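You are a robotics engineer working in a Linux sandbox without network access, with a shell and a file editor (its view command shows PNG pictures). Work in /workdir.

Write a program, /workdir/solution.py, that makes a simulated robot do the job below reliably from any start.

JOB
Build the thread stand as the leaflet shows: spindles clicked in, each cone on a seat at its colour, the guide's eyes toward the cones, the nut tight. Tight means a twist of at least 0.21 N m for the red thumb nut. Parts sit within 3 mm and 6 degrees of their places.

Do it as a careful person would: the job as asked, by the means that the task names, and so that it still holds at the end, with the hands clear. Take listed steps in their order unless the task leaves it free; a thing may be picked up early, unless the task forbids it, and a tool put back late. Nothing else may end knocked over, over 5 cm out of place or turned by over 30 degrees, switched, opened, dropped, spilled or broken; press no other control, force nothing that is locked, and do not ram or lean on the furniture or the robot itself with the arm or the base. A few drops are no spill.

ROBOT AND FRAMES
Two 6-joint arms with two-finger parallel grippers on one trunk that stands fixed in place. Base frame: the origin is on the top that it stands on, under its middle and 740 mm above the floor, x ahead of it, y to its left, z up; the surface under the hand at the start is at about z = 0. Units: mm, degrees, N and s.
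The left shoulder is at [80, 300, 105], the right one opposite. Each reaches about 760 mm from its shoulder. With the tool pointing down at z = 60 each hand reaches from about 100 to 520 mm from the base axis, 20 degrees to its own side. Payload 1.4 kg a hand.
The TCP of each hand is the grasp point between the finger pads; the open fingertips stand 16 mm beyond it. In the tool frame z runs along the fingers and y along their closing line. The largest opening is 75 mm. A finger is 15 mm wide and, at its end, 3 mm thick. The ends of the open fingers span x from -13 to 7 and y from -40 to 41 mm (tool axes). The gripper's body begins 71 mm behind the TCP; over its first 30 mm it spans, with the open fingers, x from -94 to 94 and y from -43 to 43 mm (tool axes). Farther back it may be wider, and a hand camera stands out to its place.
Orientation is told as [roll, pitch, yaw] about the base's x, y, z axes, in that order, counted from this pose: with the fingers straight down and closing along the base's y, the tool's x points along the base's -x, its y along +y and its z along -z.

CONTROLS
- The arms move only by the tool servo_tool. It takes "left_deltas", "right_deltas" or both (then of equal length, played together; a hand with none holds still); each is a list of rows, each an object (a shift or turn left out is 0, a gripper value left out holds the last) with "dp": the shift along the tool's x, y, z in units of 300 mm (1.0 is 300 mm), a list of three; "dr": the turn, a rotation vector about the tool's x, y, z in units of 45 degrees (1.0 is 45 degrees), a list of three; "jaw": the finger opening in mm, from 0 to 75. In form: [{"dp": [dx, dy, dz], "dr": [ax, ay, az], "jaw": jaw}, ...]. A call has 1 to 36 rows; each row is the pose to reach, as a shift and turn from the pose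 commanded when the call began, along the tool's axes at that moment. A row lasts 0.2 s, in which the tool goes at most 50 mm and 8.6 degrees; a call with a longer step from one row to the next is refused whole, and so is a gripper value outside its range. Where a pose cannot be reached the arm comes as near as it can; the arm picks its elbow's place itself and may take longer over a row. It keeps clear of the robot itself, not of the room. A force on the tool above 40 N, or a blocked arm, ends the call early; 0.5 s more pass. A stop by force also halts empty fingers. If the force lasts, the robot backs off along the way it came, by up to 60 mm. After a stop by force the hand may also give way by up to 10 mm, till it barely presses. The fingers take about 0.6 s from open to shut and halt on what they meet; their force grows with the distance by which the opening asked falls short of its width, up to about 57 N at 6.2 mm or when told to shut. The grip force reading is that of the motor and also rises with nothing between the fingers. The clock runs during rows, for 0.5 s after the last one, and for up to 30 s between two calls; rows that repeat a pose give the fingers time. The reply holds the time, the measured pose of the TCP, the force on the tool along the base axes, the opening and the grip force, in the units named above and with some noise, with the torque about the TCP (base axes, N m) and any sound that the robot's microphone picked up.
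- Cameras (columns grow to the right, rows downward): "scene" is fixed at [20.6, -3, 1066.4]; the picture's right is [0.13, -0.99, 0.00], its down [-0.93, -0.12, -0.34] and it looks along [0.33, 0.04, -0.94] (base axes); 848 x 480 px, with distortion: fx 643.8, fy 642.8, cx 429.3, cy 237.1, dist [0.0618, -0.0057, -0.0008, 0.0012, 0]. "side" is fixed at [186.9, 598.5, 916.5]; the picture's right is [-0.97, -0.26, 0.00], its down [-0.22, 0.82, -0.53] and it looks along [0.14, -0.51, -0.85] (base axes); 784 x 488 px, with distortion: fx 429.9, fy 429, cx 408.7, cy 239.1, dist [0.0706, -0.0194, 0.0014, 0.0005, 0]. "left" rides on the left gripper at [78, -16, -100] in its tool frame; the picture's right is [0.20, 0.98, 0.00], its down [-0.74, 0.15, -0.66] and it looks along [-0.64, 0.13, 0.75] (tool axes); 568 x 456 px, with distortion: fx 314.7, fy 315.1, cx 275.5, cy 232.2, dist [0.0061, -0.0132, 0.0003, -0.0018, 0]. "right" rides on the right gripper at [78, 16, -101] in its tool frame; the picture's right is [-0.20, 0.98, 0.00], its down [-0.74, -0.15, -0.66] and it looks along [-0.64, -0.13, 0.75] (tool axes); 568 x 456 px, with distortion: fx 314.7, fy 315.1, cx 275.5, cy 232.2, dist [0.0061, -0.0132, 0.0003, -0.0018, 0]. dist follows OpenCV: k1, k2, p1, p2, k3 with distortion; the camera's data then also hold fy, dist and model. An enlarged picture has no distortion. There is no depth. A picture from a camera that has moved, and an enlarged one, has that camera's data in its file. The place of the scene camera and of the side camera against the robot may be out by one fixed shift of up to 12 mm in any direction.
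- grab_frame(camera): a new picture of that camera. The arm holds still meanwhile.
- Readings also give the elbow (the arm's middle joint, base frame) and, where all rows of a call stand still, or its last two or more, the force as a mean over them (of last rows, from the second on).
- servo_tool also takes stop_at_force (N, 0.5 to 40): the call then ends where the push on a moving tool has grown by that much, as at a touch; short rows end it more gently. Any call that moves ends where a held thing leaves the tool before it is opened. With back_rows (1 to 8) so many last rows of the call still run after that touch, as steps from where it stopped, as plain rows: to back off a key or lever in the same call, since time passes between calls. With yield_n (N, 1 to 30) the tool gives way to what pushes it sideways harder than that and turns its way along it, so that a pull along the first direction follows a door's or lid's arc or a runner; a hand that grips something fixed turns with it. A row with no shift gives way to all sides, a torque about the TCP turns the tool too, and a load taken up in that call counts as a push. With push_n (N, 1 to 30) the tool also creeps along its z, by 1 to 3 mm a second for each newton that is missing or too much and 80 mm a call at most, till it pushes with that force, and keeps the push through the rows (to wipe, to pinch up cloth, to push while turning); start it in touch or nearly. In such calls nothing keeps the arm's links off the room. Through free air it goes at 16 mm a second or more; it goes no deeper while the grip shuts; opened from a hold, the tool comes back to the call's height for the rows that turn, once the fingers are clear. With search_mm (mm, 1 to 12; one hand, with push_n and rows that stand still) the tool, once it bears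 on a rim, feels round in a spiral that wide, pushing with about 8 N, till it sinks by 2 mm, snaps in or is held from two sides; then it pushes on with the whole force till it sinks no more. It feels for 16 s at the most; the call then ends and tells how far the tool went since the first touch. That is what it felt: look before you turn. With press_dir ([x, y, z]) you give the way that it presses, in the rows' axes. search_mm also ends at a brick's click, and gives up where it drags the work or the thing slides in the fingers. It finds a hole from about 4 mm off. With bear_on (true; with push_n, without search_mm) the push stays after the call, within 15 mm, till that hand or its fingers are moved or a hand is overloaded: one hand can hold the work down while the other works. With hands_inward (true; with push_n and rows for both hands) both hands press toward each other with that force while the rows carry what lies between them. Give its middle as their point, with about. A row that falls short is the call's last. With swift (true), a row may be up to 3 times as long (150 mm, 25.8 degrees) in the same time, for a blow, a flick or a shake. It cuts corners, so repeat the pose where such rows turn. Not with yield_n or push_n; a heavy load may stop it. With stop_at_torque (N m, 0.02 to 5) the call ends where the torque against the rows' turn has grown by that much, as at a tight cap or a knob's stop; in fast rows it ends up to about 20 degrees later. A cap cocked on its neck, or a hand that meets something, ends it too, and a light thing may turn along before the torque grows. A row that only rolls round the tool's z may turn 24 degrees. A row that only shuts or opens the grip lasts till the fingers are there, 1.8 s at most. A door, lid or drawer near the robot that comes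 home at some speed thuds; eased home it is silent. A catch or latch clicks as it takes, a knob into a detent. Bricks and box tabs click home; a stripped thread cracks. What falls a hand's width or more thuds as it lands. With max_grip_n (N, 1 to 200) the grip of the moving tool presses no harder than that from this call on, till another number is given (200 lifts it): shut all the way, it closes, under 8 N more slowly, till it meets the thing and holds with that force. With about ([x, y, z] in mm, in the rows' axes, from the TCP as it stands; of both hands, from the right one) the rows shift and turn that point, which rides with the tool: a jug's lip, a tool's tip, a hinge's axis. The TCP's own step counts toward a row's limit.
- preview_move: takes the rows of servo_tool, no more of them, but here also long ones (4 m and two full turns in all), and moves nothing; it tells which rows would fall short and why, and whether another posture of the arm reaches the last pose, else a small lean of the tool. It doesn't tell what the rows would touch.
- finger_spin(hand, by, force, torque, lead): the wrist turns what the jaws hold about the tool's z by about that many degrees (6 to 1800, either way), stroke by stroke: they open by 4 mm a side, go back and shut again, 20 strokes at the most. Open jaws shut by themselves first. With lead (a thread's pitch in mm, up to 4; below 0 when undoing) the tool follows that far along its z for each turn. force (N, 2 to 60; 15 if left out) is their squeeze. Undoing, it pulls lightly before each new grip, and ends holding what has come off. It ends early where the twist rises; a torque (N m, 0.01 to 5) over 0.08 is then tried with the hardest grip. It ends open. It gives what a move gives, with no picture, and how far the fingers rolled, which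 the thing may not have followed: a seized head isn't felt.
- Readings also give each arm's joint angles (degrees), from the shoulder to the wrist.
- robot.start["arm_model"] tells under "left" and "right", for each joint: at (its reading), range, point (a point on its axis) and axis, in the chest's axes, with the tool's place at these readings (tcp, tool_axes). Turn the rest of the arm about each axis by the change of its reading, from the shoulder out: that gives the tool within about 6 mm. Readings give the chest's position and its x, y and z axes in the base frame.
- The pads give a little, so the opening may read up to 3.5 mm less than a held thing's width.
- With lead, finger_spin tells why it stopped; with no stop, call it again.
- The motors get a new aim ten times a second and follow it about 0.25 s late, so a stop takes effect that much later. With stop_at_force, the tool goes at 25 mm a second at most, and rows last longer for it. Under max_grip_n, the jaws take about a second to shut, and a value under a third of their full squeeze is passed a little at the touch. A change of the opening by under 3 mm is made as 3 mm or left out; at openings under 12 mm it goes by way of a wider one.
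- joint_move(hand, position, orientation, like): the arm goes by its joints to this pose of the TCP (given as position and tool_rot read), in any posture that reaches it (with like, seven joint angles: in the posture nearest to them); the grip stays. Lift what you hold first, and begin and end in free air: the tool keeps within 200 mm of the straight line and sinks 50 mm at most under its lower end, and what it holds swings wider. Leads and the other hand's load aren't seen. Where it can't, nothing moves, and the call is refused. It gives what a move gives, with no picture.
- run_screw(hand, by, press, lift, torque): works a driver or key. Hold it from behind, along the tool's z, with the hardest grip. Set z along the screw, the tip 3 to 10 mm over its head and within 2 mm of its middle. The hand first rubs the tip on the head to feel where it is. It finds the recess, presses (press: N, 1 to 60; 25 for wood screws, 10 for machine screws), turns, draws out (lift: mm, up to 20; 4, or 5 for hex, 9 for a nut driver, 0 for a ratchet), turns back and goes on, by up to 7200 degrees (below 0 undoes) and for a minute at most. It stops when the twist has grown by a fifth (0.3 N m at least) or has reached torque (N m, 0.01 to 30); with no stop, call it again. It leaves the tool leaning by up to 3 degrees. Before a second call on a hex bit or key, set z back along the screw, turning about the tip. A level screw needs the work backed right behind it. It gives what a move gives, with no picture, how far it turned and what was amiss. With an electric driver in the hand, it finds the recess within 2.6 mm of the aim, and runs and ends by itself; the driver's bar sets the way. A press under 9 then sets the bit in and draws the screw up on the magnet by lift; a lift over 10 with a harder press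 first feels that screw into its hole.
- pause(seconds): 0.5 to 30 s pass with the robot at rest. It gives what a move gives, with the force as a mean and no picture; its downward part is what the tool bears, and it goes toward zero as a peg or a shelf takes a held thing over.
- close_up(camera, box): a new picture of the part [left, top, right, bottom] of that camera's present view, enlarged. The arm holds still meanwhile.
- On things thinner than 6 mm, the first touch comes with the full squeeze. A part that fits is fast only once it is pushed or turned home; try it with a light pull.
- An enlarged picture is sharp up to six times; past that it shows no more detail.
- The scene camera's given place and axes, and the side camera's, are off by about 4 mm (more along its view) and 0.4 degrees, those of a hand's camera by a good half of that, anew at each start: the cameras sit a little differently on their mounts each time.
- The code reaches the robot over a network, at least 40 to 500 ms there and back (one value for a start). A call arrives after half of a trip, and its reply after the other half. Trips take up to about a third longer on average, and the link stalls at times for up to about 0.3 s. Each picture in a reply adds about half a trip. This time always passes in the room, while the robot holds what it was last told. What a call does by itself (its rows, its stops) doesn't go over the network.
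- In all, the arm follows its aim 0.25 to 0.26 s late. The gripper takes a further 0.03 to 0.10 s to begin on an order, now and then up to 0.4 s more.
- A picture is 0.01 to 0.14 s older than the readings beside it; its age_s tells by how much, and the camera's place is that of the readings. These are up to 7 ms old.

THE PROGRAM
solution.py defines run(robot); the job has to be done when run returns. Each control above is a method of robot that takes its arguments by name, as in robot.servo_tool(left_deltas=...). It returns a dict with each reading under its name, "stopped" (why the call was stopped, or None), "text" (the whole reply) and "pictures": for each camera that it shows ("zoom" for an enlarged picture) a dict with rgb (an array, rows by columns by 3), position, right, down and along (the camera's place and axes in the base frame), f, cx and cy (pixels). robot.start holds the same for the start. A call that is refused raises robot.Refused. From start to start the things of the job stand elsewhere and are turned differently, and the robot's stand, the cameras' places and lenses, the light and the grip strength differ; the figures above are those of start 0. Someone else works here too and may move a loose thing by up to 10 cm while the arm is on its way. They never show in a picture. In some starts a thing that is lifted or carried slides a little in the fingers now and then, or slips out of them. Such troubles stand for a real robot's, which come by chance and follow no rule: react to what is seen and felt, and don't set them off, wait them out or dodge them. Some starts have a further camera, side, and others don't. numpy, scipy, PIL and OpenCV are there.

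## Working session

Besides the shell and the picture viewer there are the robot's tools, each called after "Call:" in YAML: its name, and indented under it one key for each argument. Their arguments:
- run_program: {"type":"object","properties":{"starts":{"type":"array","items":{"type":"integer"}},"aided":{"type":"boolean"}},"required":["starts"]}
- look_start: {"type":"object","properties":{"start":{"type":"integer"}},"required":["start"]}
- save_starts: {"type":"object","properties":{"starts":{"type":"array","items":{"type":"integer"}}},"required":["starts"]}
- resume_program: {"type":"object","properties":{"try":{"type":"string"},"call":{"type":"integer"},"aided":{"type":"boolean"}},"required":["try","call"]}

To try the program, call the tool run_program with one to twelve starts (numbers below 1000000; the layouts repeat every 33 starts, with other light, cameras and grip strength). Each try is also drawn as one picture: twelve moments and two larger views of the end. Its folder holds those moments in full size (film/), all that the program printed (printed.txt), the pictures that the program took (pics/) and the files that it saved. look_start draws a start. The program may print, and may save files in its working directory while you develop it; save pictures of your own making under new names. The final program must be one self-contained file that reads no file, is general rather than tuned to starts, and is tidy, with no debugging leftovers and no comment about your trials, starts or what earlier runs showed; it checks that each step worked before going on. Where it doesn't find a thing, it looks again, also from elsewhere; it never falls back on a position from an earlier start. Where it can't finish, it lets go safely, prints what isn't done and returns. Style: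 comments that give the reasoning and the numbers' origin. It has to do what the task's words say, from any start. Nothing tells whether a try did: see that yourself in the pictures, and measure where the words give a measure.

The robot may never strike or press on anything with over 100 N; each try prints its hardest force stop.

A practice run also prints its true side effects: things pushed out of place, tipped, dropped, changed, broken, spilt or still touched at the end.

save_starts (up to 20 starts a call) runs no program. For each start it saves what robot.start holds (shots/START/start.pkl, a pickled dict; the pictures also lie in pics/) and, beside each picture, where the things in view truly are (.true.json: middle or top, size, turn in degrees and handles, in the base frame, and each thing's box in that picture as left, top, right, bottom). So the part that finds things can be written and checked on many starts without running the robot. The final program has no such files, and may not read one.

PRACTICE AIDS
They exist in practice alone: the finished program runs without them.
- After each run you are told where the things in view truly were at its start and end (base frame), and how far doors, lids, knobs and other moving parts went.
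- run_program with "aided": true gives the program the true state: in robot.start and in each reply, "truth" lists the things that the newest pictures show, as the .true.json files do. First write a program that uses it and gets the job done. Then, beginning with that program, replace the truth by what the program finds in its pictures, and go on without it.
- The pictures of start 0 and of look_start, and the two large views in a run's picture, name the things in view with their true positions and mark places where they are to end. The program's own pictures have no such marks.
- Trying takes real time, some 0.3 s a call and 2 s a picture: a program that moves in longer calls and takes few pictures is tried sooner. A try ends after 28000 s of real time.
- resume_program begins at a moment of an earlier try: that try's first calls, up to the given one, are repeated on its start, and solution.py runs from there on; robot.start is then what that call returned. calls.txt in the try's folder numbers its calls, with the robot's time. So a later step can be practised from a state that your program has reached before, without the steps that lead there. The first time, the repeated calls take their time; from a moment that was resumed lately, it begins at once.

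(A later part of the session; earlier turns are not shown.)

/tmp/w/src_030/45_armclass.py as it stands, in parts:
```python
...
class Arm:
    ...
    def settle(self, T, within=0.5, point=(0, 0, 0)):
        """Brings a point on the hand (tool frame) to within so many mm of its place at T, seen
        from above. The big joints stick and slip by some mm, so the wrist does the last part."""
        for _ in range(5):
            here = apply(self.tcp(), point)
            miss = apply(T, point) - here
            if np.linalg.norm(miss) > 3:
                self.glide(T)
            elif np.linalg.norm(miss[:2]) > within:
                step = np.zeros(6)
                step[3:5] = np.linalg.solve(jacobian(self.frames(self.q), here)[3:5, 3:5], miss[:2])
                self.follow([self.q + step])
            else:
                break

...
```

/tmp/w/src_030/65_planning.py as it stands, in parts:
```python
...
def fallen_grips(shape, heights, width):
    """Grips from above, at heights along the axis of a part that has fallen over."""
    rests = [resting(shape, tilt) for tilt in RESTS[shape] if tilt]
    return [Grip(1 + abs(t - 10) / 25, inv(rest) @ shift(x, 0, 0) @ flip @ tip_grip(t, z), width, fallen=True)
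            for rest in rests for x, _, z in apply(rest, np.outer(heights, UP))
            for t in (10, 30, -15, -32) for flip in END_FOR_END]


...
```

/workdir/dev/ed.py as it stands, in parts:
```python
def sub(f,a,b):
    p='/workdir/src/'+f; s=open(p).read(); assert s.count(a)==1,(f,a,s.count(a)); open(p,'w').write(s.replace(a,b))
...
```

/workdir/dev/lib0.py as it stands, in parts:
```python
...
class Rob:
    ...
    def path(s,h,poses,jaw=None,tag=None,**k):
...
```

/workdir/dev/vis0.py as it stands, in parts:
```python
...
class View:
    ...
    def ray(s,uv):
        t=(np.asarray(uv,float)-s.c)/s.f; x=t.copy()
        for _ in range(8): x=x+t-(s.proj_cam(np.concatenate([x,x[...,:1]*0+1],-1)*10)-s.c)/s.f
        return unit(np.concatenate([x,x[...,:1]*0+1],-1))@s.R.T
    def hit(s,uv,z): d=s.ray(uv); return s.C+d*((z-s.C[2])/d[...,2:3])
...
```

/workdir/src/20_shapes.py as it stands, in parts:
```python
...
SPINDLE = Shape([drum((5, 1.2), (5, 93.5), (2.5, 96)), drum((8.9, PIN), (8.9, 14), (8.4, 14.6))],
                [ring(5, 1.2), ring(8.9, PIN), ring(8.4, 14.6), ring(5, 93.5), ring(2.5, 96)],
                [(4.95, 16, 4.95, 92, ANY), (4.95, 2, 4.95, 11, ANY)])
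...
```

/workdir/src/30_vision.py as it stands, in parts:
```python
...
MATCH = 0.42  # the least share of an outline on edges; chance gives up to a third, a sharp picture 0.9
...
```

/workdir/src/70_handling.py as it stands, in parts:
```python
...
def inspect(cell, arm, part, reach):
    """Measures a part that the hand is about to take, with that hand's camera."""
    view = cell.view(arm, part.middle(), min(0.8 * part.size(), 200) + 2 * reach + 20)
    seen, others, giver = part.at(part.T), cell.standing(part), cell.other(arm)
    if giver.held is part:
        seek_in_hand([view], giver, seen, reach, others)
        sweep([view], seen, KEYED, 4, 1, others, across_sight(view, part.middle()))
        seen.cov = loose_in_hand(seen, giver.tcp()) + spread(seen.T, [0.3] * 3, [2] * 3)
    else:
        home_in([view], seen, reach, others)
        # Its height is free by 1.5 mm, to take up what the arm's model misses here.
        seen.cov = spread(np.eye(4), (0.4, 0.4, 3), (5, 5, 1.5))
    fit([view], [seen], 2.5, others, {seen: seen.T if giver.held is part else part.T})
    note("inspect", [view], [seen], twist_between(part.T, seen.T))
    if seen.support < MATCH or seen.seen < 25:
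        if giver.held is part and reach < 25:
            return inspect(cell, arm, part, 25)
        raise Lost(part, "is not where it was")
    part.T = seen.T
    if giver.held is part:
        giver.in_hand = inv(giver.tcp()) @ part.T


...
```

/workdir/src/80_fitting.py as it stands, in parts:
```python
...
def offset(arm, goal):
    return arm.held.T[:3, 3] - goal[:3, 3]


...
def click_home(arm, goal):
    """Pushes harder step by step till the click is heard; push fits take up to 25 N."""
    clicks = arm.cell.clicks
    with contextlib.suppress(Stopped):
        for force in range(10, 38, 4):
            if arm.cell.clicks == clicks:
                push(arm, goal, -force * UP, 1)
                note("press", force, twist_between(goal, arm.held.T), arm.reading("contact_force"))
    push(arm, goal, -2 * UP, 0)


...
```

```bash
cd /workdir; cat src/88_mending* src/90_job*
```

```text
# ----------------------------------------------------------------------------------------------
# Mending: finding again what has been moved or dropped.
# ----------------------------------------------------------------------------------------------
SHOWS = {BASE: "white", SEAT: "grey", NUT: "red", SPINDLE: "thin", MAST: "thin", BAR: "black"}
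PLAIN_TOP = Shape([box((-170, 170), (-46, 50), (PLATE_TOP - 1, PLATE_TOP))])


def tint_of(thing):
    return SHOWS.get(thing.shape, thing.name.split()[0])


def tumbles(thing):
    """Poses in which a dropped thing may come to rest, on the table or on the base: upright, or
    leaning on something no higher than a cone. The steps move its ends by about 10 mm."""
    step, round_part = min(1200 / thing.size(), 30), thing.shape not in (BAR, MAST)
    tilts = (*RESTS[thing.shape][1:], *np.arange(step, 90 if thing.shape is BAR else 181, step))
    rests = [T for T in (resting(thing.shape, tilt) for tilt in tilts) if apply(T, thing.shape.corners)[:, 2].max() < 110]
    poses = np.vstack([KEYED if round_part else yaws(step), *(yaws(step) @ T for T in rests)])
    return np.vstack([poses, shift(PLATE_TOP * UP) @ poses])


def find_nearby(views, thing, known):
    """A thing may be where it was after all, or have dropped straight down and stayed upright."""
    trials = [(T, (4,)) for T in (thing.T, *thing.haunts)]
    trials += [(level(*thing.T[:2, 3], z, yaw_of(thing.T)), (24, 6)) for z in (0, PLATE_TOP + 1)]
    best, merit = None, 0.58
    for T, reaches in trials:
        match = thing.at(T)
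        edges = confirm(views, match, known, reaches)
        note("likely", [match], float(edges))
        if edges > merit and match.support > 0.55 and match.seen > 40:
            best, merit = match, edges + 0.05
    return best


def look_alikes(thing):
    """Colour tells neither which end of a rod is which, nor on which face a square one lies."""
    upended = [shift(0, 0, thing.shape.high[2] * k) @ turn(1, k * np.pi) for k in (0, 1)]
    return {BAR: bar_rolls(0, 90, -90), SPINDLE: upended, NUT: upended,
            MAST: [T @ roll for T in upended for roll in yaws(45, 90)]}.get(thing.shape, KEYED)


def find_anywhere(cell, views, area, thing, known):
    """The best match for a thing in an area, in any way that it can lie."""
    if thing.shape is BASE:
        return Survey(views, cell.tables, *area).find(thing.name, BASE, "white", yaws(3, 180), known, END_FOR_END)
    # What looks alike is left out. For bright steel, that is all but the base's plain top.
    tint = tint_of(thing)
    for view in views:
        if tint == "thin":
            view.ignore([known[0], *(arm.body()[-1] for arm in cell.arms)])
            view.ignore([Thing("top", PLAIN_TOP, known[0].T)], 0)
        view.ignore([other for other in known[1:] if tint in ("thin", tint_of(other))])
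    match = Survey(views, cell.tables, *area).find(thing.name, thing.shape, tint, tumbles(thing), known,
                                                   look_alikes(thing), True)
    return match and examine(cell, match, known)


def examine(cell, match, known):
    """Enlarged pictures from two sides tell whether a match is true, and which way round it lies."""
    middle, views, points = match.middle(), [], apply(match.T, match.shape.corners[::5])
    arm = min(cell.arms, key=lambda arm: np.linalg.norm(middle - arm.foot[:3, 3]) + 300 * bool(arm.held))
    postures = cell.outlooks(arm, middle, (200, 450), (35, 80))
    sides = unit((arm.frames(postures)[-1] @ arm.lens_mount())[:, :3, 3] - middle)
    for _ in range(2):
        costs = sum(8 * sides @ unit(view.camera.T[:3, 3] - middle) for view in views)
        if cell.go_and_look(arm, postures, points, known, costs):
            views.append(cell.view(arm, middle, match.size() + 30))
    if not views:
        return match
    ways = [match.at(match.T @ variant) for variant in look_alikes(match)]
    for way in ways:
        confirm(views, way, known, (6, 3), True)
    best = max(ways, key=lambda way: way.support)
    note("examined", ways)
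    note("best", views, [best])
    return best if best.support > MATCH else None


def refind(cell, thing):
    """Looks for a thing round its last place, then all over the table."""
    riders = [other for other in cell.things if other.site] if thing.shape is BASE else []
    known = cell.standing(thing, *riders)
    here, span = thing.middle()[:2], 130 + thing.size() / 2
    cell.things.remove(thing) if thing.shape is not BASE else None
    cell.unknown = [Thing("somewhere", Shape([box((-span, span), (-span, span), (0, 105))]), shift(*here, 0))]
    try:
        for area in ((here - span, here + span), TABLE):
            views = look_over(cell, *area, 4 if area is not TABLE else 3)
            found = views and (find_nearby(views, thing, known) or find_anywhere(cell, views, area, thing, known))
            if found:
                break
        else:
            raise Trouble(f"the {thing.name} is nowhere to be seen")
    finally:
        cell.unknown = []
        cell.things.append(thing) if thing.shape is not BASE else None
    note("REFOUND", views[:4], [found], twist_between(thing.T, found.T)[3:])
    if np.linalg.norm((found.T - thing.T)[:3, 3]) > 6:
        thing.site = None
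    if not thing.site:
        thing.T = found.T
    for rider in sorted(riders, key=lambda rider: rider.site.target is not thing):
        rider.T = rider.site.target.T @ rider.site.pose


def back_off(cell, arm):
    """Gets a hand out of whatever it touches: a loaded one upward, an empty one along its axis."""
    if arm.held:
        if clearance([arm.held.at(arm.held.T[None])], cell.standing() + cell.fixtures)[0] < 20:
            lift(cell, arm, 20)
    elif cell.room(arm, arm.q[None])[0] < 15:
        arm.jaws(min(arm.gape() + GAPE, 75))
        T = arm.tcp()
        arm.glide(T @ shift(0, 0, -free_length(arm, T, -T[:3, 2], 50)), 10)


def mend(cell):
    for arm in cell.arms:
        back_off(cell, arm)
    for thing in cell.things[:]:
        if thing.lost and thing in cell.standing():
            for arm in cell.arms:
                if not arm.held:
                    arm.jaws(75)
            refind(cell, thing)
        thing.lost = False


def persist(cell, step, *arguments):
    """Does a step and mends what goes wrong. Each new attempt is planned a little differently."""
    for attempt in range(9):
        cell.whim = min(attempt / 2, 2.5)
        try:
            if attempt:
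                mend(cell)
            return step(cell, *arguments)
        # A fit to a picture that shows next to nothing may fail in its arithmetic.
        except (Trouble, ValueError) as trouble:
            print(f"Trouble: {trouble}.")
            note("TROUBLE", trouble, traceback.format_exc()[-600:])
            last = trouble
    raise Trouble(last)


def stand_down(cell):
    """Puts down what the hands hold, and takes them out of the way."""
    for arm in cell.arms:
        with contextlib.suppress(Trouble):
            back_off(cell, arm)
        for T in itertools.islice(free_spots(cell, arm.held, cell.standing()), 40) if arm.held else ():
            for tilt in RESTS[arm.held.shape] if arm.held else ():
                with contextlib.suppress(Trouble):
                    if arm.held:
                        set_down(cell, arm, T @ resting(arm.held.shape, tilt))
    for arm in cell.arms + cell.arms:
        with contextlib.suppress(Trouble):
            cell.park(arm)


# ----------------------------------------------------------------------------------------------
# The job, in the leaflet's order.
# ----------------------------------------------------------------------------------------------
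KIT = {BASE: 1, SPINDLE: 5, SEAT: 5, CONE: 5, MAST: 1, BAR: 1, NUT: 1, LEAFLET: 1}


def get_ready(cell):
    """Calibrates the arms and finds all things. Returns the colours of the five places."""
    cell.things, cell.unknown = [], [canopy(205, True)]
    for arm in cell.arms:
        cell.park(arm)
    base, rack = first_look(cell)
    guess, sightings = base.T, {arm: [] for arm in cell.arms}
    cell.things = [base]
    # Till the survey, the hands keep above the cones, and higher still while they may be 3 cm off.
    mast_room = Thing("rack", Shape([box((-170, 170), (-55, 55), (0, 205))]), rack.T)
    cell.unknown = [canopy(125, True), mast_room]
    calibrate(cell, base, sightings, guess, 4, (240, 450), (30, 88))
    cell.unknown = [canopy(105, True), mast_room]
    calibrate(cell, base, sightings, guess, 5, (180, 330), (25, 88))
    views = []
    for _ in range(3):
        views += look_over(cell, *WORK_AREA, 2)
        things = find_all(cell, views)
        missing = collections.Counter(KIT) - collections.Counter(thing.shape for thing in things)
        note("found", len(views), things)
        if not missing:
            cell.things, cell.unknown = things, []
            colours = read_marks(cell, views)
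            if colours:
                return colours
    raise Trouble("some parts are not to be seen")


def of_shape(cell, shape):
    return [thing for thing in cell.things if thing.shape is shape]


def leaflet_steps(cell, colours):
    """Each step is a list of places, each with the parts that may go there. The heights follow
    from the parts' sizes: holes and socket end 6.5 mm above the table, a seat rests on a
    spindle's collar, and the 12 mm bar on the mast's shoulder."""
    base, (mast,) = cell.things[0], of_shape(cell, MAST)
    spindle_top = 6.5 + SPINDLE.high[2]
    cones = {thing.name: thing for thing in of_shape(cell, CONE)}
    return {
        "spindles": [(Site(base, shift(*hole, 6.5), PIN), of_shape(cell, SPINDLE)) for hole in HOLES],
        "seats": [(Site(base, shift(*hole, 21), spindle_top - 21), of_shape(cell, SEAT)) for hole in HOLES],
        "cones": [(Site(base, shift(*hole, 25), spindle_top - 25), [cones[f"{colour} cone"]])
                  for hole, colour in zip(HOLES, colours)],
        "mast": [(Site(base, shift(*SOCKET, 6.5), SOCKET_TOP - 6.5), [mast])],
        "bar": [(Site(mast, shift(0, 0, SHOULDER), MAST_TOP - SHOULDER), of_shape(cell, BAR))],
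        "nut": [(Site(mast, shift(0, 0, SHOULDER + 12), MAST_TOP - SHOULDER - 12), of_shape(cell, NUT))],
    }


def stage_nut(cell, steps):
    """A nut that the finished stand would put out of reach is moved while it can be."""
    finished, poses = [], {cell.things[0]: cell.things[0].T}
    for site, parts in itertools.chain(*list(steps.values())[2:]):
        poses[parts[0]] = poses[site.target] @ site.pose
        finished.append(parts[0].at(poses[parts[0]]))
    *finished, goal = finished
    later = finished + [thing for thing in cell.things if thing.shape not in KINDS]
    (site, (nut,)), = steps["nut"]
    cost = plan(cell, nut, goal.T, rise_for(nut, site), later, 1).cost
    if cost > AWKWARD or nut not in cell.standing():
        better, first, spot = plan_relay(cell, nut, goal.T, rise_for(nut, site), later)
        note("PLAN stage nut", cost, better, spot if spot is None else spot[:2, 3])
        if first.moves and (better < cost + 2 or nut not in cell.standing()):
            set_down(cell, take_up(cell, nut, first.moves), spot)
    if nut not in cell.standing():
        raise Trouble("there is no place to put the nut down")


def fetch(cell, part, site):
    """Gets a part into a grip that suits its site, if need be by way of the table or the other
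    hand. Returns the arm that has it."""
    goal, rise = site.target.T @ site.pose, rise_for(part, site)
    meeting.cache_clear()
    best = plan(cell, part, goal, rise)
    if best.cost > AWKWARD:
        cost, first, spot = plan_relay(cell, part, goal, rise)
        note("PLAN relay", part.name, best.cost, cost, [move.arm.name for move in first.moves], spot if spot is None else spot[:2, 3])
        if cost + 2 < best.cost:
            set_down(cell, take_up(cell, part, first.moves), spot)
            best = plan(cell, part, goal, rise)
    if not best.moves:
        raise Trouble(f"no grip takes the {part.name} to its place")
    note("PLAN", part.name, best.cost, [(move.arm.name, move.grip.width, round(np.arccos(-move.grip.pose[2, 2]) / DEG)) for move in best.moves])
    return take_up(cell, part, best.moves)


def next_choice(cell, places):
    """The part and the place to do next. The places farthest from the robot come first, so that
    the hand need not reach over finished work, and what is hard to take waits till it has room.
    But the spindle beside the mast stays hard to take, so it gets the first choice of holes."""
    mast, = of_shape(cell, MAST)
    options = sorted(((k, part) for k, (_, parts) in enumerate(places) for part in parts if not part.site),
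                     key=lambda option: -np.linalg.norm((cell.things[0].T @ places[option[0]][0].pose)[:2, 3]))
    beside = [(k, part) for k, part in options if part.shape is SPINDLE and np.linalg.norm((part.T - mast.T)[:2, 3]) < 55]
    for choices in (beside, options) if options[1:] else ():
        best = (AWKWARD, None)
        for k, part in choices[:15]:
            site = places[k][0]
            cost = plan(cell, part, site.target.T @ site.pose, rise_for(part, site), longest=1).cost
            if cost < best[0]:
                best = (cost, (k, part))
            if cost < 3.5:
                break
        if best[1]:
            return best[1]
    return options[0]


def fit_part(cell, part, site):
    if not part.site:
        install(cell, fetch(cell, part, site), site)
        checkpoint(cell, part.name)
    if part.shape is NUT:
        screw_down(cell, part, *of_shape(cell, BAR))


def build(cell, steps, undone):
    for name in undone[:]:
        if name not in ("bar", "nut"):
            persist(cell, stage_nut, steps)
        while places := [(site, parts) for site, parts in steps[name] if not any(part.site is site for part in parts)]:
            cell.whim = 0
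            k, part = next_choice(cell, places)
            persist(cell, fit_part, part, places[k][0])
        undone.remove(name)


def run(robot):
    cell, undone = Cell(robot), ["spindles", "seats", "cones", "mast", "bar", "nut"]
    try:
        persist(cell, rise_from_start)
        build(cell, leaflet_steps(cell, persist(cell, get_ready)), undone)
        print("The thread stand is built.")
    except Trouble as trouble:
        print(f"Giving up, as {trouble}. Not done: {', '.join(undone)}.")
    finally:
        stand_down(cell)
```

```bash
cd /workdir; cat src/65_planning*
```

```text
# ----------------------------------------------------------------------------------------------
# Planning. A grip is the tool's pose in the part's frame, and a stance is an arm with a grip at
# one place. Costs weigh strain, closeness and risk: about 2 is easy.
# ----------------------------------------------------------------------------------------------
Kind = collections.namedtuple("Kind", "grips turns force")
Move = collections.namedtuple("Move", "arm grip meeting")
Plan = collections.namedtuple("Plan", "cost moves")
NO_PLAN = Plan(np.inf, [])
GAPE = 17  # the fingers open this much wider than the part
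AWKWARD = 9  # above this cost it is worth changing the grip on the way


class Grip:
    """A grip's cost, pose and width. roll is how the part will move as the fingers shut, and
    fallen tells a grip that is meant for a part that has fallen over."""

    def __init__(self, cost, pose, width, roll=KEYED[0], fallen=False):
        self.cost, self.pose, self.width, self.roll, self.fallen = cost, pose, width, roll, fallen

    def turned(self, spin):
        return Grip(self.cost, spin @ self.pose, self.width, self.roll)


def upright_grip(height, tilt, pad=0.0):
    """The part's axis passes between the pads at this height, pad mm beyond the TCP."""
    return shift(0, 0, height) @ tool_turn(0, tilt * DEG) @ shift(0, 0, -pad)


def tip_grip(tilt, height=0.0):
    """For low parts: the fingertips' lowest corner stays at least 2 mm above the underside."""
    return upright_grip(max(height, 2 + 6 * np.cos(tilt * DEG) + 6.5 * abs(np.sin(tilt * DEG))), tilt, 9)


def resting(shape, tilt):
    """The shape's pose on the table when it is tipped by so many degrees about its y axis."""
    T = turn(1, tilt * DEG)
    return shift(-UP * apply(T, shape.corners)[:, 2].min()) @ T


# How each part can come to rest on the table, as tilts that follow from its outline.
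RESTS = {BASE: (0,), SEAT: (0, 122), NUT: (0, 180, 90), CONE: (0, 94.2), SPINDLE: (92.8,), MAST: (90,), BAR: (0,)}


def fallen_grips(shape, heights, width):
    """Grips from above, at heights along the axis of a part that has fallen over."""
    rests = [resting(shape, tilt) for tilt in RESTS[shape] if tilt]
    return [Grip(1 + abs(t - 10) / 25, inv(rest) @ shift(x, 0, 0) @ flip @ tip_grip(t, z), width, fallen=True)
            for rest in rests for x, _, z in apply(rest, np.outer(heights, UP))
            for t in (10, 30, -15, -32) for flip in END_FOR_END]


def bar_grips(places, sides, width, depth, leans=(0,)):
    """At places between the eyes, from the sides at these angles. At the end of its reach a hand
    may lean across the bar; shutting then rolls the bar up onto an edge."""
    grips = []
    for t, x, side, flip, lean in itertools.product((10, 25, -15, 35, 41), places, sides, END_FOR_END, leans):
        frame = shift(x, 0, 5.8) @ turn(0, side * DEG)
        roll = shift(UP * (width + GAPE) / 2 * abs(np.sin(lean * DEG))) @ turn(0, lean * DEG)
        grips.append(Grip(abs(t - 10) / 30 + abs(x) / 60 + abs(lean) / 5,
                          frame @ flip @ shift(0, 0, -depth / 2) @ tip_grip(t), width, frame @ roll @ inv(frame)))
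    return grips


# The wrist cannot point the tool straight down above z = 180, so tall work needs a tilt. At 10
# degrees the wrist lies over the TCP, which suits a hard push; at 45 the camera would meet the bar.
# A low grip on a spindle leaves its top to the other hand. The mast is taken as low as the
# gripper's body allows, so that the camera sees its foot. Cones and seats are hollow, so they get
# a light grip.
KINDS = {
    SPINDLE: Kind([Grip(abs(t - 10) / 15, upright_grip(78, t), 10) for t in (10, 20, 0, 30, 40, 50, 60)]
                  + [Grip(5, upright_grip(38, t), 10) for t in (35, 50, 65)]
                  + fallen_grips(SPINDLE, (35, 65), 10), ROUND, 60),
    SEAT: Kind([Grip(abs(t - 10) / 25, upright_grip(20, t, 6), 25) for t in (10, 20, 0, 30, 40, -15, -30, 55, -42)]
               + fallen_grips(SEAT, (2,), 54), ROUND, 25),
    CONE: Kind([Grip(abs(t - 25) / 30, upright_grip(72, t, 4), 40) for t in (25, 15, 35, 45, 0, 55, -15, -30)]
               + fallen_grips(CONE, (30,), 45) + fallen_grips(CONE, (66,), 41), ROUND, 18),
    MAST: Kind([Grip(abs(t - 20) / 20, upright_grip(max(MAST_TOP - 67 / np.cos(t * DEG), 100), t, 5), 14)
                for t in (20, 10, 30, 40, 0, 50, 60)] + fallen_grips(MAST, (55, 105), 14), SQUARE, 60),
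    BAR: Kind(bar_grips((-20, 20), (0, 180), 20, 12, (0, -10, 10, -15, 15))
              + bar_grips((-108, -34, 34, 108), (90, -90), 12, 20), KEYED, 60),
    NUT: Kind([Grip(abs(t - 20) / 40, shift(0, 0, 2) @ tip_grip(t), 30) for t in (26, 32, 38, 43, 10, -15)]
              + fallen_grips(NUT, (10,), 30), ROUND, 40),
}


def strain(q, least=3):
    """A straight wrist is the most exact, and postures near a limit leave no room to correct."""
    slack = joint_room(q).min(-1)
    return np.where(slack > least, ((q[..., 4] / 0.7) ** 2 + (q[..., 5] / 1.8) ** 2).mean(-1)
                    + np.maximum(10 - slack, 0) / 7, np.inf)


def stance(cell, arm, width, tools, rise, around, press=0):
    """Of several tool poses, the one that is best to come to, to press down from with so many N,
    and to rise from by so many mm: its cost and its index."""
    q = arm.joints_for(np.stack([tools @ shift(0, 0, -40), tools @ shift(0, 0, -20), tools,
                                 shift(UP * rise / 2) @ tools, shift(UP * rise) @ tools], 1))
    lowest = apply(tools, hand_shape(width + GAPE).corners)[..., 2].min(1)
    # A grip that has been made is a little off the planned one, so it gets some grace.
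    costs = np.where(lowest > 0.5, strain(q, 1 if arm.held else 3), np.inf) + cell.random.uniform(0, cell.whim, len(tools))
    best = (np.inf, None)
    for k in np.argsort(costs):
        if costs[k] >= best[0]:
            break
        gaps = [*cell.room(arm, q[k, :3], width + GAPE, around), *cell.room(arm, q[k, 3:], width, around)]
        if press:
            gaps += list(arm.own_room(arm.bear(tools[k], tools[k, :3, 3], -press * UP)[None], width))
        cost = costs[k] + (max(15 - min(gaps), 0) / 6) ** 2
        if min(gaps) > 2.5 - cell.whim and cost < best[0]:
            best = (cost, k)
    return best


def stances(cell, part, T, rise, around, choices=None, taking=False):
    """For each arm and grip that can have the part at T: the cost, and how the grip is turned
    about the part's axis. Choices are pairs of an arm and a grip."""
    kind, found = KINDS[part.shape], {}
    if choices is None:
        fallen = lean_of(T) > 45 * DEG and part.shape is not BAR
        choices = itertools.product(cell.arms, [grip for grip in kind.grips if grip.fallen == fallen])
    for arm, grip in choices:
        tools = T @ kind.turns @ (grip.roll @ grip.pose if taking else grip.pose)
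        cost, k = stance(cell, arm, grip.width, tools, rise, around, 30 * (part.shape is SPINDLE and not taking))
        if cost < np.inf:
            found[arm, grip] = (cost + grip.cost / 2, kind.turns[k])
    return found


def present_grip(arm):
    """The grip as it truly is. It costs more with each attempt that has failed."""
    return Grip(4 * arm.cell.whim, inv(arm.in_hand), round(arm.hold) + 1)


def outset(cell, part, around):
    """The stances from which the part's way can begin."""
    for arm in cell.arms:
        if arm.held is part:
            return {(arm, present_grip(arm)): (0, KEYED[0])}
    return stances(cell, part, part.T, 30, around, taking=True)


@functools.lru_cache(None)
def hand_gaps(shape, giver, give, take):
    """For each turn of the second grip about the part's axis, the gap between the two hands as
    one comes and the other goes."""
    def hand(arm, grip, tools):
        return [Thing("hand", hand_shape(grip.width + GAPE * gaping), tools) for gaping in (0, 1)] + [
            Thing("camera", CAMERA_CASE, tools @ arm.mount)]

    taker, turns = giver.cell.other(giver), KINDS[shape].turns
    return np.min([clearance(hand(taker, take, turns @ take.pose @ shift(0, 0, -coming)),
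                             hand(giver, give, give.pose @ shift(0, 0, -going)))
                   for coming, going in ((0, 0), (30, 0), (0, 30))], 0)


def in_both_hands(cell, part, arms, grips, apart):
    """Poses in the air at which both arms reach the part, the easiest first, each with its cost,
    the second grip's turn and the arms' postures as they draw back. Such poses are rare, so the
    best tenth of a random lot is scattered anew, twice."""
    count, low, high = 3000, (200, -220, 200), (500, 220, 420)
    spins = cell.random.choice(np.flatnonzero(apart > 4), count)
    poses = np.tile(np.eye(4), (count, 1, 1))
    poses[:, :3, :3] = Rotation.from_quat(cell.random.normal(size=(count, 4))).as_matrix()
    poses[:, :3, 3] = cell.random.uniform(low, high, (count, 3))
    for scatter in (0.3, 0.2, 0):
        tools = [poses @ grips[0].pose, poses @ KINDS[part.shape].turns[spins] @ grips[1].pose]
        ways = np.array([arm.joints_for(np.stack([T @ shift(0, 0, -back) for back in (0, 40, 80)], 1))
                         for arm, T in zip(arms, tools)])
        costs = strain(ways, -90 if scatter else 3).sum(0) + np.maximum(20 - apart[spins], 0) / 4
        for T in tools:
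            # The part's weight tends to swing it round between the pads.
            levers = apply(poses, [(part.shape.low + part.shape.high) / 2])[:, 0] - T[:, :3, 3]
            costs += (np.einsum("ni,ni->n", np.cross(levers, UP), T[:, :3, 1]) / 60) ** 2
        if scatter:
            keep = np.argsort(costs)[:count // 10].repeat(10)
            poses, spins = poses[keep], spins[keep]
            poses[:, :3, :3] = Rotation.from_rotvec(cell.random.normal(0, scatter, (count, 3))).as_matrix() @ poses[:, :3, :3]
            poses[:, :3, 3] = np.clip(cell.random.normal(poses[:, :3, 3], 160 * scatter), low, high)
    return [(costs[k], poses[k], spins[k], ways[:, k]) for k in np.argsort(costs)[:np.isfinite(costs).sum()]]


@functools.lru_cache(None)
def meeting(part, giver, give, take):
    """Where in the air an arm can pass the part to the other: the cost, the part's pose, and the
    turn of the second grip about the part's axis."""
    cell = giver.cell
    arms, grips, around = (giver, cell.other(giver)), (give, take), cell.standing(part)
    apart = hand_gaps(part.shape, giver, give, take)
    for cost, T, spin, ways in in_both_hands(cell, part, arms, grips, apart)[:120:3]:
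        bodies = [arm.body(way[0], grip.width + GAPE) for arm, way, grip in zip(arms, ways, grips)]
        gaps = [*clearance([part.at(T[None])], around + cell.fixtures + bodies[0][3:] + bodies[1][3:]) - 15]
        needed = min(apart[spin] - 2, 15)
        for arm, way, grip, body in zip(arms, ways, grips, bodies[::-1]):
            # Neither arm may cut off the other's way to its parking place.
            for postures, things in ((way, around), (np.linspace(way[2], arm.parked(), 10), [part.at(T)])):
                if min(gaps) > needed:
                    gaps += list(cell.room(arm, postures, grip.width + GAPE, things + body))
        if min(gaps) > needed:
            return cost, T, KINDS[part.shape].turns[spin]
    return np.inf, None, None


def chains(cell, part, starts, ends):
    """Lists of arms and grips, with their least costs, that lead from a stance at a start to one
    at an end. If no one grip does that well, the part changes hands once or twice."""
    def cheapest(options):
        ranked = sorted(options, key=lambda option: options[option][0])
        return [option for arm in cell.arms for option in [each for each in ranked if each[0] is arm][:24]]

    found = [(starts[option][0] + ends[option][0], [option]) for option in starts if option in ends]
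    if all(cost > AWKWARD for cost, _ in found):
        for first, last in itertools.product(cheapest(starts), cheapest(ends)):
            cost = starts[first][0] + ends[last][0] + 3
            if first[0] is last[0]:
                found += [(cost + 3 + grip.cost, [first, (cell.other(first[0]), grip), last])
                          for grip in KINDS[part.shape].grips if grip.cost < 1.3]
            else:
                found.append((cost, [first, last]))
    return sorted(found, key=lambda entry: entry[0])


def best_plan(cell, part, starts, ends, longest=3):
    """The cheapest plan with so many grips at the most."""
    best, searches = NO_PLAN, 0
    for cost, chain in chains(cell, part, starts, ends):
        if cost >= best.cost or searches > 200:
            break
        passes = [(giver, give, take) for (giver, give), (_, take) in zip(chain, chain[1:])]
        if len(chain) > longest or not all(hand_gaps(part.shape, *each).max() > 4 for each in passes):
            continue
        spin = starts[chain[0]][1]
        moves = [Move(chain[0][0], chain[0][1].turned(spin), None)]
        for giver, give, take in passes:
            more, T, further = meeting(part, giver, give, take)
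            cost, searches = cost + more / 2, searches + 1
            if cost >= best.cost:
                break
            moves.append(Move(cell.other(giver), take.turned(spin @ further), T @ inv(spin)))
            spin = spin @ further
        else:
            best = Plan(cost, moves)
    return best


def plan(cell, part, goal, rise, around=None, longest=3):
    """The best way to take the part to a goal pose that is entered from rise mm above."""
    around = cell.standing(part) if around is None else around
    starts = outset(cell, part, around)
    best = best_plan(cell, part, starts, stances(cell, part, goal, rise, around, starts), 1)
    if best.cost > AWKWARD and longest > 1:
        ends = stances(cell, part, goal, rise, around) | stances(cell, part, goal, rise, around, starts)
        best = best_plan(cell, part, starts, ends, longest)
    return best


def free_spots(cell, part, around):
    """Poses on the table with room round them, those within easy reach first."""
    spots = np.array([(x, y, 0.0) for x in range(150, 520, 30) for y in range(-540, 541, 30)])
    around = [*around, *cell.fixtures[1:], *(link for arm in cell.arms for link in arm.body()[-2:])]
    gaps = np.min([thing.shape.gap(apply(inv(thing.T), spots + 10 * UP)) for thing in around], 0)
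    reaches = np.array([np.linalg.norm(spots - arm.foot[:3, 3], axis=1) for arm in cell.arms])
    costs = (np.abs(reaches - 330).min(0) + np.abs(reaches - 330).mean(0)) / 100 - np.minimum(gaps, 120) / 40
    chosen = []
    for spot in spots[np.argsort(costs)]:
        if all(np.linalg.norm(spot - other) > 55 for other in chosen):
            poses = shift(spot) @ (yaws(45) if part.shape is BAR else KEYED)
            poses = poses[clearance([part.at(poses)], around) > 25]
            chosen += [spot] * bool(len(poses))
            yield from poses


def plan_relay(cell, part, goal, rise, later=None):
    """A way to a spot on the table from which one grip takes the part on to its goal, once things
    stand as they will later. Returns the cost of both, the plan for the first and the spot."""
    around = cell.standing(part)
    later = around if later is None else later
    starts, ends = outset(cell, part, around), stances(cell, part, goal, rise, later)
    best = (np.inf, NO_PLAN, None)
    if starts and ends and 0 in RESTS[part.shape]:
        for tried, T in enumerate(itertools.islice(free_spots(cell, part, around + later), 120)):
            onward = best_plan(cell, part, stances(cell, part, T, 30, later, ends, True), ends, 1).cost
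            if onward < best[0]:
                there = stances(cell, part, T, 30, around) | stances(cell, part, T, 30, around, starts)
                first = best_plan(cell, part, starts, there, 2)
                if first.cost + onward < best[0]:
                    best = (first.cost + onward, first, T)
            if tried >= 8 and best[0] < np.inf:
                break
    return best


def best_spin(cell, arm, goal, rise):
    """A round or square part may arrive spun about its own axis, as suits the arm best. The grip
    is a little off the planned one, so it gets 3 mm of grace."""
    part = arm.held
    for _, spin in stances(cell, part, shift(3 * UP) @ goal, rise - 3, cell.standing(), [(arm, present_grip(arm))]).values():
        return spin
    raise Trouble(f"the {arm.name} hand cannot bring the {part.name} there")
```

```bash
cd /workdir; grep -h "PLAN spindle" runs/02[5-9]*/notes.txt runs/032*/notes.txt | sed 's/.*PLAN/PLAN/' | awk '{$1="";$2="";$3=""; print}' | sort | uniq -c | sort -rn | head -30; grep -n "press\|TROUBLE\|PLAN" runs/032_start74/notes.txt | cut -c1-200 | head -70
```

```text
     20    [('right', 10, 20)]
     11    [('right', 10, 10)]
      7    [('right', 10, 50)]
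      2    [('right', 10, 60)]
      1    [('right', 10, 30)]
      1    [('right', 10, 123), ('left', 10, 83), ('right', 10, 10)]
      1    [('right', 10, 123), ('left', 10, 60)]
      1    [('left', 10, 108), ('right', 10, 10)]
111:[93] PLAN spindle 0.85 [('right', 10, 20)]
121:[101] TROUBLE the spindle was dropped by the test Traceback (most recent call last):
156:[123] PLAN relay spindle 10.63 inf [] None
157:[123] PLAN spindle 10.63 [('right', 10, 123), ('left', 10, 60)]
182:[167] press 10 rot[ 0.3   0.42 -0.65] mm[-0.57  0.33 -2.68] [ 0.8  0.8 11.1]
183:[168] press 14 rot[-1.06 -0.25 -0.45] mm[ 2.21 -4.28 -4.9 ] [-1.5  1.6 12. ]
184:[169] press 18 rot[-1.26 -0.08 -0.29] mm[ 1.92 -6.13 -7.61] [-2.5  2.9 15.7]
185:[170] press 22 rot[-1.77 -0.33 -0.3 ] mm[  2.61  -7.52 -10.26] [-2.7  3.7 18.9]
186:[171] press 26 rot[-1.57 -0.17 -0.29] mm[  1.87  -6.51 -16.7 ] [-2.6  4.1 23.1]
187:[172] press 30 rot[-1.23  0.13 -0.34] mm[  0.83  -5.97 -21.29] [-5.6  7.6 25.8]
197:[179] TROUBLE the spindle has not clicked in Traceback (most recent call last):
210:[179] PLAN spindle 0.11 [('right', 10, 10)]
306:[248] press 10 rot[-0.22  0.21 -0.22] mm[-0.43 -1.19  0.22] [-1.  -0.1  7.2]
308:[249] press 14 rot[-0.23  0.25 -0.23] mm[-0.59 -1.23 -0.23] [ 1.7 -0.3 12.3]
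310:[250] press 18 rot[-0.33  0.34 -0.21] mm[-0.79 -1.61 -0.84] [ 0.8  0.2 16.5]
312:[251] press 22 rot[-0.34  0.47 -0.34] mm[-1.01 -1.56 -1.38] [ 0.5 -0.1 19.9]
315:[252] press 26 rot[-0.34  0.83 -0.33] mm[-2.57 -1.56 -3.79] [ 1.7  0.  23.5]
325:[259] PLAN spindle 0.86 [('right', 10, 20)]
469:[357] press 10 rot[-0.2   1.31 -1.05] mm[-4.42 -0.72 -0.25] [ 0.7  0.8 10.6]
471:[358] press 14 rot[-0.2   1.31 -0.81] mm[-4.75 -0.84 -0.7 ] [ 0.8  0.4 14.2]
474:[359] press 18 rot[-0.2   0.79 -0.68] mm[-2.29 -0.76 -1.84] [ 0.8  0.  17.4]
484:[366] PLAN spindle 6.16 [('right', 10, 50)]
509:[383] TROUBLE the spindle was dropped by the test Traceback (most recent call last):
573:[425] PLAN spindle 5.54 [('left', 10, 108), ('right', 10, 10)]
662:[491] press 10 rot[-0.4   0.6  -0.37] mm[-0.1  -1.43  0.68] [0.9 0.8 7.2]
664:[492] press 14 rot[-0.33  0.44 -0.34] mm[-0.37 -1.56  0.24] [-0.2  0.4 12.9]
666:[493] press 18 rot[-0.41  0.5  -0.4 ] mm[-0.47 -1.74 -0.05] [-0.2 -0.4 16. ]
669:[494] press 22 rot[-0.35  0.58 -0.41] mm[-0.73 -1.49 -1.12] [-0.6 -0.3 18.7]
679:[501] PLAN spindle 1.02 [('right', 10, 20)]
718:[529] press 10 rot[-0.15  0.39 -0.43] mm[-0.6  -0.72  0.51] [-0.7 -2.  10.7]
721:[530] press 14 rot[-0.09  0.55 -0.37] mm[-1.12 -0.48 -0.55] [-1.8  0.1 13. ]
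731:[537] PLAN spindle 1.44 [('right', 10, 20)]
772:[567] press 10 rot[-0.66  0.52 -0.56] mm[-0.25 -1.16  1.02] [0.3 1.3 8.1]
774:[568] press 14 rot[-0.99  0.79 -0.56] mm[-0.64 -1.79  0.04] [-0.2 -0.1 10.9]
776:[569] press 18 rot[-1.07  0.9  -0.56] mm[-1.01 -1.99 -0.48] [ 1.   2.1 14.8]
778:[570] press 22 rot[-0.95  0.85 -0.54] mm[-1.45 -2.16 -0.94] [ 0.4  0.5 19. ]
781:[571] press 26 rot[-0.98  0.98 -0.63] mm[-2.11 -2.44 -2.5 ] [ 0.2  0.4 21.3]
791:[578] PLAN seat 2.14 [('right', 25, 10)]
830:[601] PLAN seat 1.86 [('right', 25, 10)]
848:[611] TROUBLE the seat was dropped by the test Traceback (most recent call last):
956:[689] TROUBLE the seat is nowhere to be seen Traceback (most recent call last):
1067:[767] TROUBLE the seat is nowhere to be seen Traceback (most recent call last):
1183:[850] TROUBLE the seat is nowhere to be seen Traceback (most recent call last):
1293:[930] TROUBLE the seat is nowhere to be seen Traceback (most recent call last):
1404:[1008] TROUBLE the seat is nowhere to be seen Traceback (most recent call last):
1515:[1086] TROUBLE the seat is nowhere to be seen Traceback (most recent call last):
1624:[1164] TROUBLE the seat is nowhere to be seen Traceback (most recent call last):
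1738:[1245] TROUBLE the seat is nowhere to be seen Traceback (most recent call last):
```

```bash
cd /workdir; cat src/50_cell*
```

```text
# ----------------------------------------------------------------------------------------------
# The cell: both arms, the cameras and all that is known to stand on the table.
# ----------------------------------------------------------------------------------------------
FAR = 45.0  # clearances beyond this all count the same


def clearance(movers, obstacles):
    """The least gap between the movers, which have many poses each, and the obstacles."""
    points = np.concatenate([apply(m.T, m.shape.skin) for m in movers], -2).astype(np.float32)
    gaps = np.full(len(points), FAR)
    low, high = points.min(1), points.max(1)
    for thing in obstacles:
        corners = apply(thing.T, thing.shape.corners)
        lo, hi = corners.min(0) - FAR, corners.max(0) + FAR
        rows = np.flatnonzero(((high > lo) & (low < hi)).all(1))
        row, column = np.nonzero(((points[rows] > lo) & (points[rows] < hi)).all(2))
        if len(row):
            np.minimum.at(gaps, rows[row], thing.shape.gap(apply(inv(thing.T), points[rows[row], column])))
    return gaps


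def canopy(height, with_leaflet=False):
    """Room to keep out of where it is not known what stands there: the table up to some height,
    and the strip beyond the arms' reach in which a leaflet may lean."""
    solids = [box((130, 900), (-900, 900), (0, height))]
    if with_leaflet:
        solids.append(Solid([(x, y, z) for y in (-900, 900) for x, z in ((510, 0), (670, 280), (900, 280), (900, 0))]))
    return Thing("canopy", Shape(solids), np.eye(4))


class Cell:
    def __init__(self, robot):
        self.robot, self.reply = robot, robot.start
        self.random = np.random.default_rng(0)
        self.arms = [Arm(self, "left"), Arm(self, "right")]
        self.fixed = {name: picture for name, picture in robot.start["pictures"].items()
                      if name not in ("left", "right")}
        self.places = {name: camera_pose(picture) for name, picture in self.fixed.items()}
        self.lenses = {name: Lens(picture) for name, picture in robot.start["pictures"].items()}
        self.things, self.tables, self.clicks = [], {}, 0
        # The table, sunk a little as fingertips have to work right on it, and the scene camera's pole.
        self.fixtures = [Thing("table", Shape([box((-500, 1500), (-1500, 1500), (-100, -10))]), np.eye(4)),
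                         Thing("pole", Shape([drum((65, 0), (65, 70)), drum((40, 0), (40, 1000))]), np.eye(4))]
        self.unknown = [canopy(205, True)]
        self.whim = 0.0  # chance in the plans' costs, so that a new attempt differs from one that failed

    def call(self, name, **arguments):
        try:
            reply = getattr(self.robot, name)(**arguments)
        except self.robot.Refused as refusal:
            raise Trouble(f"{name} was refused: {refusal}")
        self.clicks += any(sound in reply["text"].partition("heard")[2] for sound in ("snap", "click"))
        if "left_position" in reply:
            self.reply = reply
            for arm in self.arms:
                arm.update()
        return reply

    def other(self, arm):
        return self.arms[arm is self.arms[0]]

    # Pictures.
    def view(self, eye, about=None, width=None):
        """A picture by an arm or a fixed camera; enlarged if a point and a width (mm) are given."""
        name = eye.name if isinstance(eye, Arm) else eye
        T = eye.tcp() @ eye.lens_mount() if isinstance(eye, Arm) else self.places[name]
        lens = self.lenses[name]
        if about is None:
            picture = self.call("grab_frame", camera=name)["pictures"][name]
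        else:
            local = apply(inv(T), about)
            # Six times is the most that an enlarged picture resolves.
            half = np.clip(width / 2 * lens.focal[0] / max(local[2], 30), lens.size[1] / 12, lens.size[1] / 2)
            half = half * lens.size / lens.size[1]
            middle = np.clip(lens.project(local), half, lens.size - half)
            frame = [int(round(v)) for v in (*(middle - half), *(middle + half))]
            picture = self.call("close_up", camera=name, box=frame)["pictures"]["zoom"]
        return View(picture, Thing(name, None, T), self.blockers(eye))

    def blockers(self, eye):
        return [part for arm in self.arms for part in arm.body()
                if not (arm is eye and part.name in ("camera", "bracket"))] + self.fixtures[1:] * (eye != "scene")

    # Keeping clear.
    def standing(self, *without):
        held = [arm.held for arm in self.arms]
        return [thing for thing in self.things if thing not in held and thing not in without]

    @contextlib.contextmanager
    def avoiding(self, things):
        before, self.unknown = self.unknown, self.unknown + things
        try:
            yield
        finally:
            self.unknown = before

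    def room(self, arm, postures, opening=None, around=None):
        """For each posture, the arm's clearance. Unless the obstacles are given, all count, and
        so does what the arm carries."""
        opening = arm.gape() if opening is None else opening
        hand, camera, bracket, wrist, forearm = arm.body(postures, opening)[:5]
        movers = [hand, camera, bracket]
        if around is None:
            other = self.other(arm)
            around = self.standing() + self.unknown + other.body() + [other.held] * bool(other.held)
            movers += [arm.held.at(hand.T @ arm.in_hand)] if arm.held else []
        around = around + self.fixtures
        # The links are only roughly known, so they keep 10 mm more.
        return np.min([arm.own_room(postures, opening), clearance(movers, around),
                       clearance([wrist, forearm], around) - 10, clearance([camera], self.fixtures) - 10], 0)

    def raised(self, arm, q, rise):
        """The posture with the hand so much higher; it tips outward where the wrist runs out."""
        T = arm.frames(q)[-1]
        inward = unit((arm.foot[:3, 3] - T[:3, 3]) * (1, 1, 0))
        for pull in (0, 30, 60, 100, 150):
            high = arm.joints_for(shift(UP * rise + inward * pull) @ T)
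            if np.isfinite(high).all():
                return np.clip(high, LOW + 3 * DEG, HIGH - 3 * DEG)
        return q

    def rows_through(self, arm, corners):
        """Postures along straight lines in joint space, paced to 40 mm and 7 degrees a row."""
        fine = np.vstack([np.linspace(a, b, 30) for a, b in zip(corners, corners[1:])])
        poses = links(arm.foot, fine)[-1]
        steps = twist_between(poses[:-1], poses[1:])
        rows = np.maximum.reduce([np.linalg.norm(steps[:, 3:], axis=1) / 40,
                                  np.linalg.norm(steps[:, :3], axis=1) / (7 * DEG),
                                  np.abs(np.diff(fine, axis=0)).max(1) / (9 * DEG)])
        done = np.r_[0, np.cumsum(rows + 1e-9)]
        # Three rows to speed up and three to slow down.
        speeds = np.minimum(1, np.minimum(*(np.arange(1, int(done[-1]) + 5)[::k] for k in (1, -1))) / 4)
        marks = np.cumsum(speeds) / speeds.sum() * done[-1]
        return np.stack([np.interp(marks, done, joint) for joint in fine.T], 1)

    def detours(self, arm, goal):
        """Lists of postures on the way to a goal: none, then both ends raised more and more, then
        with a posture in between that is drawn by lot."""
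        heights = [arm.frames(q)[-1][2, 3] for q in (arm.q, goal)]
        yield []
        for height in (140, 200, 260, 320, 400):
            yield [self.raised(arm, q, max(height - z, 25)) for q, z in zip((arm.q, goal), heights)]
        vias = self.random.normal((arm.q + goal) / 2, 0.6, (400, 6))
        vias = vias[(joint_room(vias) > 5) & (links(arm.foot, vias)[-1][:, 2, 3] > 200)]
        for k, via in enumerate(itertools.islice(self.free(arm, vias), 30)):
            rise = (0, 60, 120)[k % 3]
            yield [self.raised(arm, arm.q, rise), via, self.raised(arm, goal, rise)] if rise else [via]

    def route(self, arm, goal, opening=None, tries=36):
        """Rows to a posture that keep 25 mm from all things, less only near the two ends."""
        if joint_room(goal) < 0:
            return None
        best = (-np.inf, None)
        for tried, detour in enumerate(itertools.islice(self.detours(arm, goal), tries)):
            rows = self.rows_through(arm, [arm.q, *detour, goal])
            path = np.vstack([arm.q, rows])
            checked = np.vstack([path[0], np.stack([(path[1:] + path[:-1]) / 2, path[1:]], 1).reshape(-1, 6)])
            gaps = self.room(arm, checked, opening)
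            places = links(arm.foot, checked)[-1][:, :3, 3]
            ends = [gaps[k] - 3 + 0.2 * np.linalg.norm(places - places[k], axis=1) for k in (0, -1)]
            spare = (gaps - np.minimum(np.minimum(*ends), 25)).min()
            if spare > best[0]:
                best = (spare, rows)
            if best[0] >= (0 if tried < 5 else -5):
                break
        return best[1] if best[0] > -8 else None

    def travel(self, arm, goal, opening=None):
        rows = self.route(arm, goal, opening)
        if rows is None:
            raise Trouble(f"no free way for the {arm.name} arm")
        arm.follow(rows, opening)

    def park(self, arm):
        if np.abs(arm.parked() - arm.q).max() > 3 * DEG:
            self.travel(arm, arm.parked())

    # Looking.
    def outlooks(self, arm, target, distance, elevation, bearing=(-180, 180), count=20000):
        """Postures in which the hand's camera has the target in the half of its picture that
        the fingers leave free. The ranges tell where the camera may be, seen from the target."""
        far = self.random.uniform(*distance, count)
        up, around, roll, pitch, pan = (self.random.uniform(*span, count) * DEG for span in
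                                        (elevation, bearing, (-180, 180), (-27, -12), (-20, 20)))
        T = shift(target) @ turn(2, around) @ turn(1, -up - np.pi / 2)
        T[:, :3, 3] -= T[:, :3, 2] * far[:, None]
        postures = arm.joints_for(T @ turn(2, roll) @ turn(1, pan) @ turn(0, pitch) @ inv(arm.lens_mount()))
        # Near its own foot the arm would refuse to go on.
        frames = links(arm.foot, np.nan_to_num(postures))
        outside = np.min([np.linalg.norm((T[:, :2, 3] - arm.foot[:2, 3]), axis=1)
                          for T in (frames[-1], frames[-1] @ arm.mount)], 0) > 150
        return postures[(joint_room(postures) > 6) & outside & (np.abs(postures[:, 0]) < 100 * DEG)]

    def sight(self, arm, q, points, things, farthest=np.inf):
        """Which of the points the arm's camera would see from this posture."""
        hand, _, _, *arm_links = arm.body(q)
        T, lens = hand.T @ arm.lens_mount(), self.lenses[arm.name]
        local = apply(inv(T), points)
        seen = lens.holds(lens.project(local), 10) & (local[:, 2] > 0) & (np.linalg.norm(local, axis=1) < farthest)
        seen[seen] = ~hidden(points[seen], T[:3, 3], [hand, *arm_links, *self.other(arm).body(), *things])
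        return seen

    def go_and_look(self, arm, postures, points, things, costs=0.0, needed=0.85):
        """Goes to the nearest of the postures that is free and shows the points."""
        costs = costs + np.linalg.norm((postures - arm.q) * (1, 1, 1, 0.7, 0.7, 0.5), axis=1)
        ranked = []
        for q in itertools.islice(self.free(arm, postures[np.argsort(costs)]), 120):
            share = self.sight(arm, q, points, things).mean()
            if share > 0.3:
                ranked.append((-min(share, needed), len(ranked), q))
            if sum(entry[0] == -needed for entry in ranked) == 3:
                break
        for _, _, q in sorted(ranked)[:6]:
            rows = self.route(arm, q, tries=6)
            if rows is not None:
                arm.follow(rows)
                return True
        return False

    def free(self, arm, postures):
        """Those of the postures, in their order, that keep 20 mm from everything."""
        for first in range(0, len(postures), 40):
            batch = postures[first:first + 40]
            # A camera has no need to dip among the cones.
            above = clearance(arm.body(batch)[:2], [canopy(105)])
            yield from batch[np.minimum(self.room(arm, batch) - 10, above) > 20]
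```

```bash
cd /workdir; cp -r src /tmp/w/src_032; python3 - <<'E'
import sys; sys.path.insert(0,'dev')
from ed import *
sub('src/70_handling.py','''    if seen.support < MATCH or seen.seen < 25:
''','''    # Where little of it shows, that little has to match well.
    if seen.support < (MATCH if seen.seen > 25 else 0.8) or seen.seen < 10:
''')
sub('src/65_planning.py','fallen_grips(SPINDLE, (35, 65), 10)','fallen_grips(SPINDLE, (35, 65, 85), 10)')
sub('src/45_armclass.py','for _ in range(5):\n            here','for _ in range(8):\n            here')
sub('src/80_fitting.py','''    """Pushes harder step by step till the click is heard; push fits take up to 25 N."""''','''    """Pushes harder step by step till the click is heard; push fits take up to 25 N. A hand that
    sinks 5 mm too deep is sliding down the spindle."""''')
sub('src/80_fitting.py','if arm.cell.clicks == clicks:\n                push','if arm.cell.clicks == clicks and offset(arm, goal)[2] > -5:\n                push')
E
cat dev/dryall.sh; cat dev/ed.py; grep -h "^\[.*press" runs/029*/notes.txt | awk '{print $3, $NF, $0}' | sed 's/.*mm\[/[/' | awk -F'[][]' '{print $2}' | awk '{print $3}' | sort -n | head -8
```

```text
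#!/bin/bash
# dryall.sh starts...
cd /workdir; python3 dev/build.py dev/xlib.py dev/x11.py; cd /tmp/w
printf '%s\n' "$@" | xargs -P2 -I{} sh -c 'mkdir -p d{}; cd d{}; OMP_NUM_THREADS=1 python3 /workdir/dev/tf.py {} "exec(open(\"/workdir/dev/fakepatch.py\").read())" > dry.txt 2>&1'
for n in "$@"; do echo "$n: $(grep -E '^\[[0-9]+\] (PLAN|strokes)' d$n/dry.txt | sed -E "s/^\[[0-9]+\] PLAN //; s/(teal|pink|yellow|purple|black) cone/c/; s/spindle/sp/; s/seat/se/; s/\('(.)[a-z]*', [0-9]+, ([0-9]+)\)/\1\2/g; s/([0-9]\.[0-9])[0-9]/\1/g; s/[][]//g; s/^[0-9]+ (strokes .)[a-z]* ([0-9.]+) ([0-9.]+).*/\1 \2 \3/" | tr '\n' '|') $(grep -E '^(Trouble|fitted|Giving|calls|[A-Za-z]*Error)' d$n/dry.txt | cut -c1-90 | uniq | tr '\n' ' ')"; done
def sub(f,a,b):
    p='/workdir/src/'+f; s=open(p).read(); assert s.count(a)==1,(f,a,s.count(a)); open(p,'w').write(s.replace(a,b))
def between(f,a,b,new):
    p='/workdir/src/'+f; s=open(p).read(); assert s.count(a)==1,(f,a,s.count(a)); i=s.index(a); j=s.index(b,i) if b else len(s); open(p,'w').write(s[:i]+new+s[j:])
-8.98
-6.39
-3.96
-3.66
-3.6
-3.44
-3.05
-2.76Traceback (most recent call last):
  File "<stdin>", line 3, in <module>
  File "/workdir/dev/ed.py", line 2, in sub
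    p='/workdir/src/'+f; s=open(p).read(); assert s.count(a)==1,(f,a,s.count(a)); open(p,'w').write(s.replace(a,b))
                           ~~~~^^^
FileNotFoundError: [Errno 2] No such file or directory: '/workdir/src/src/70_handling.py'
```

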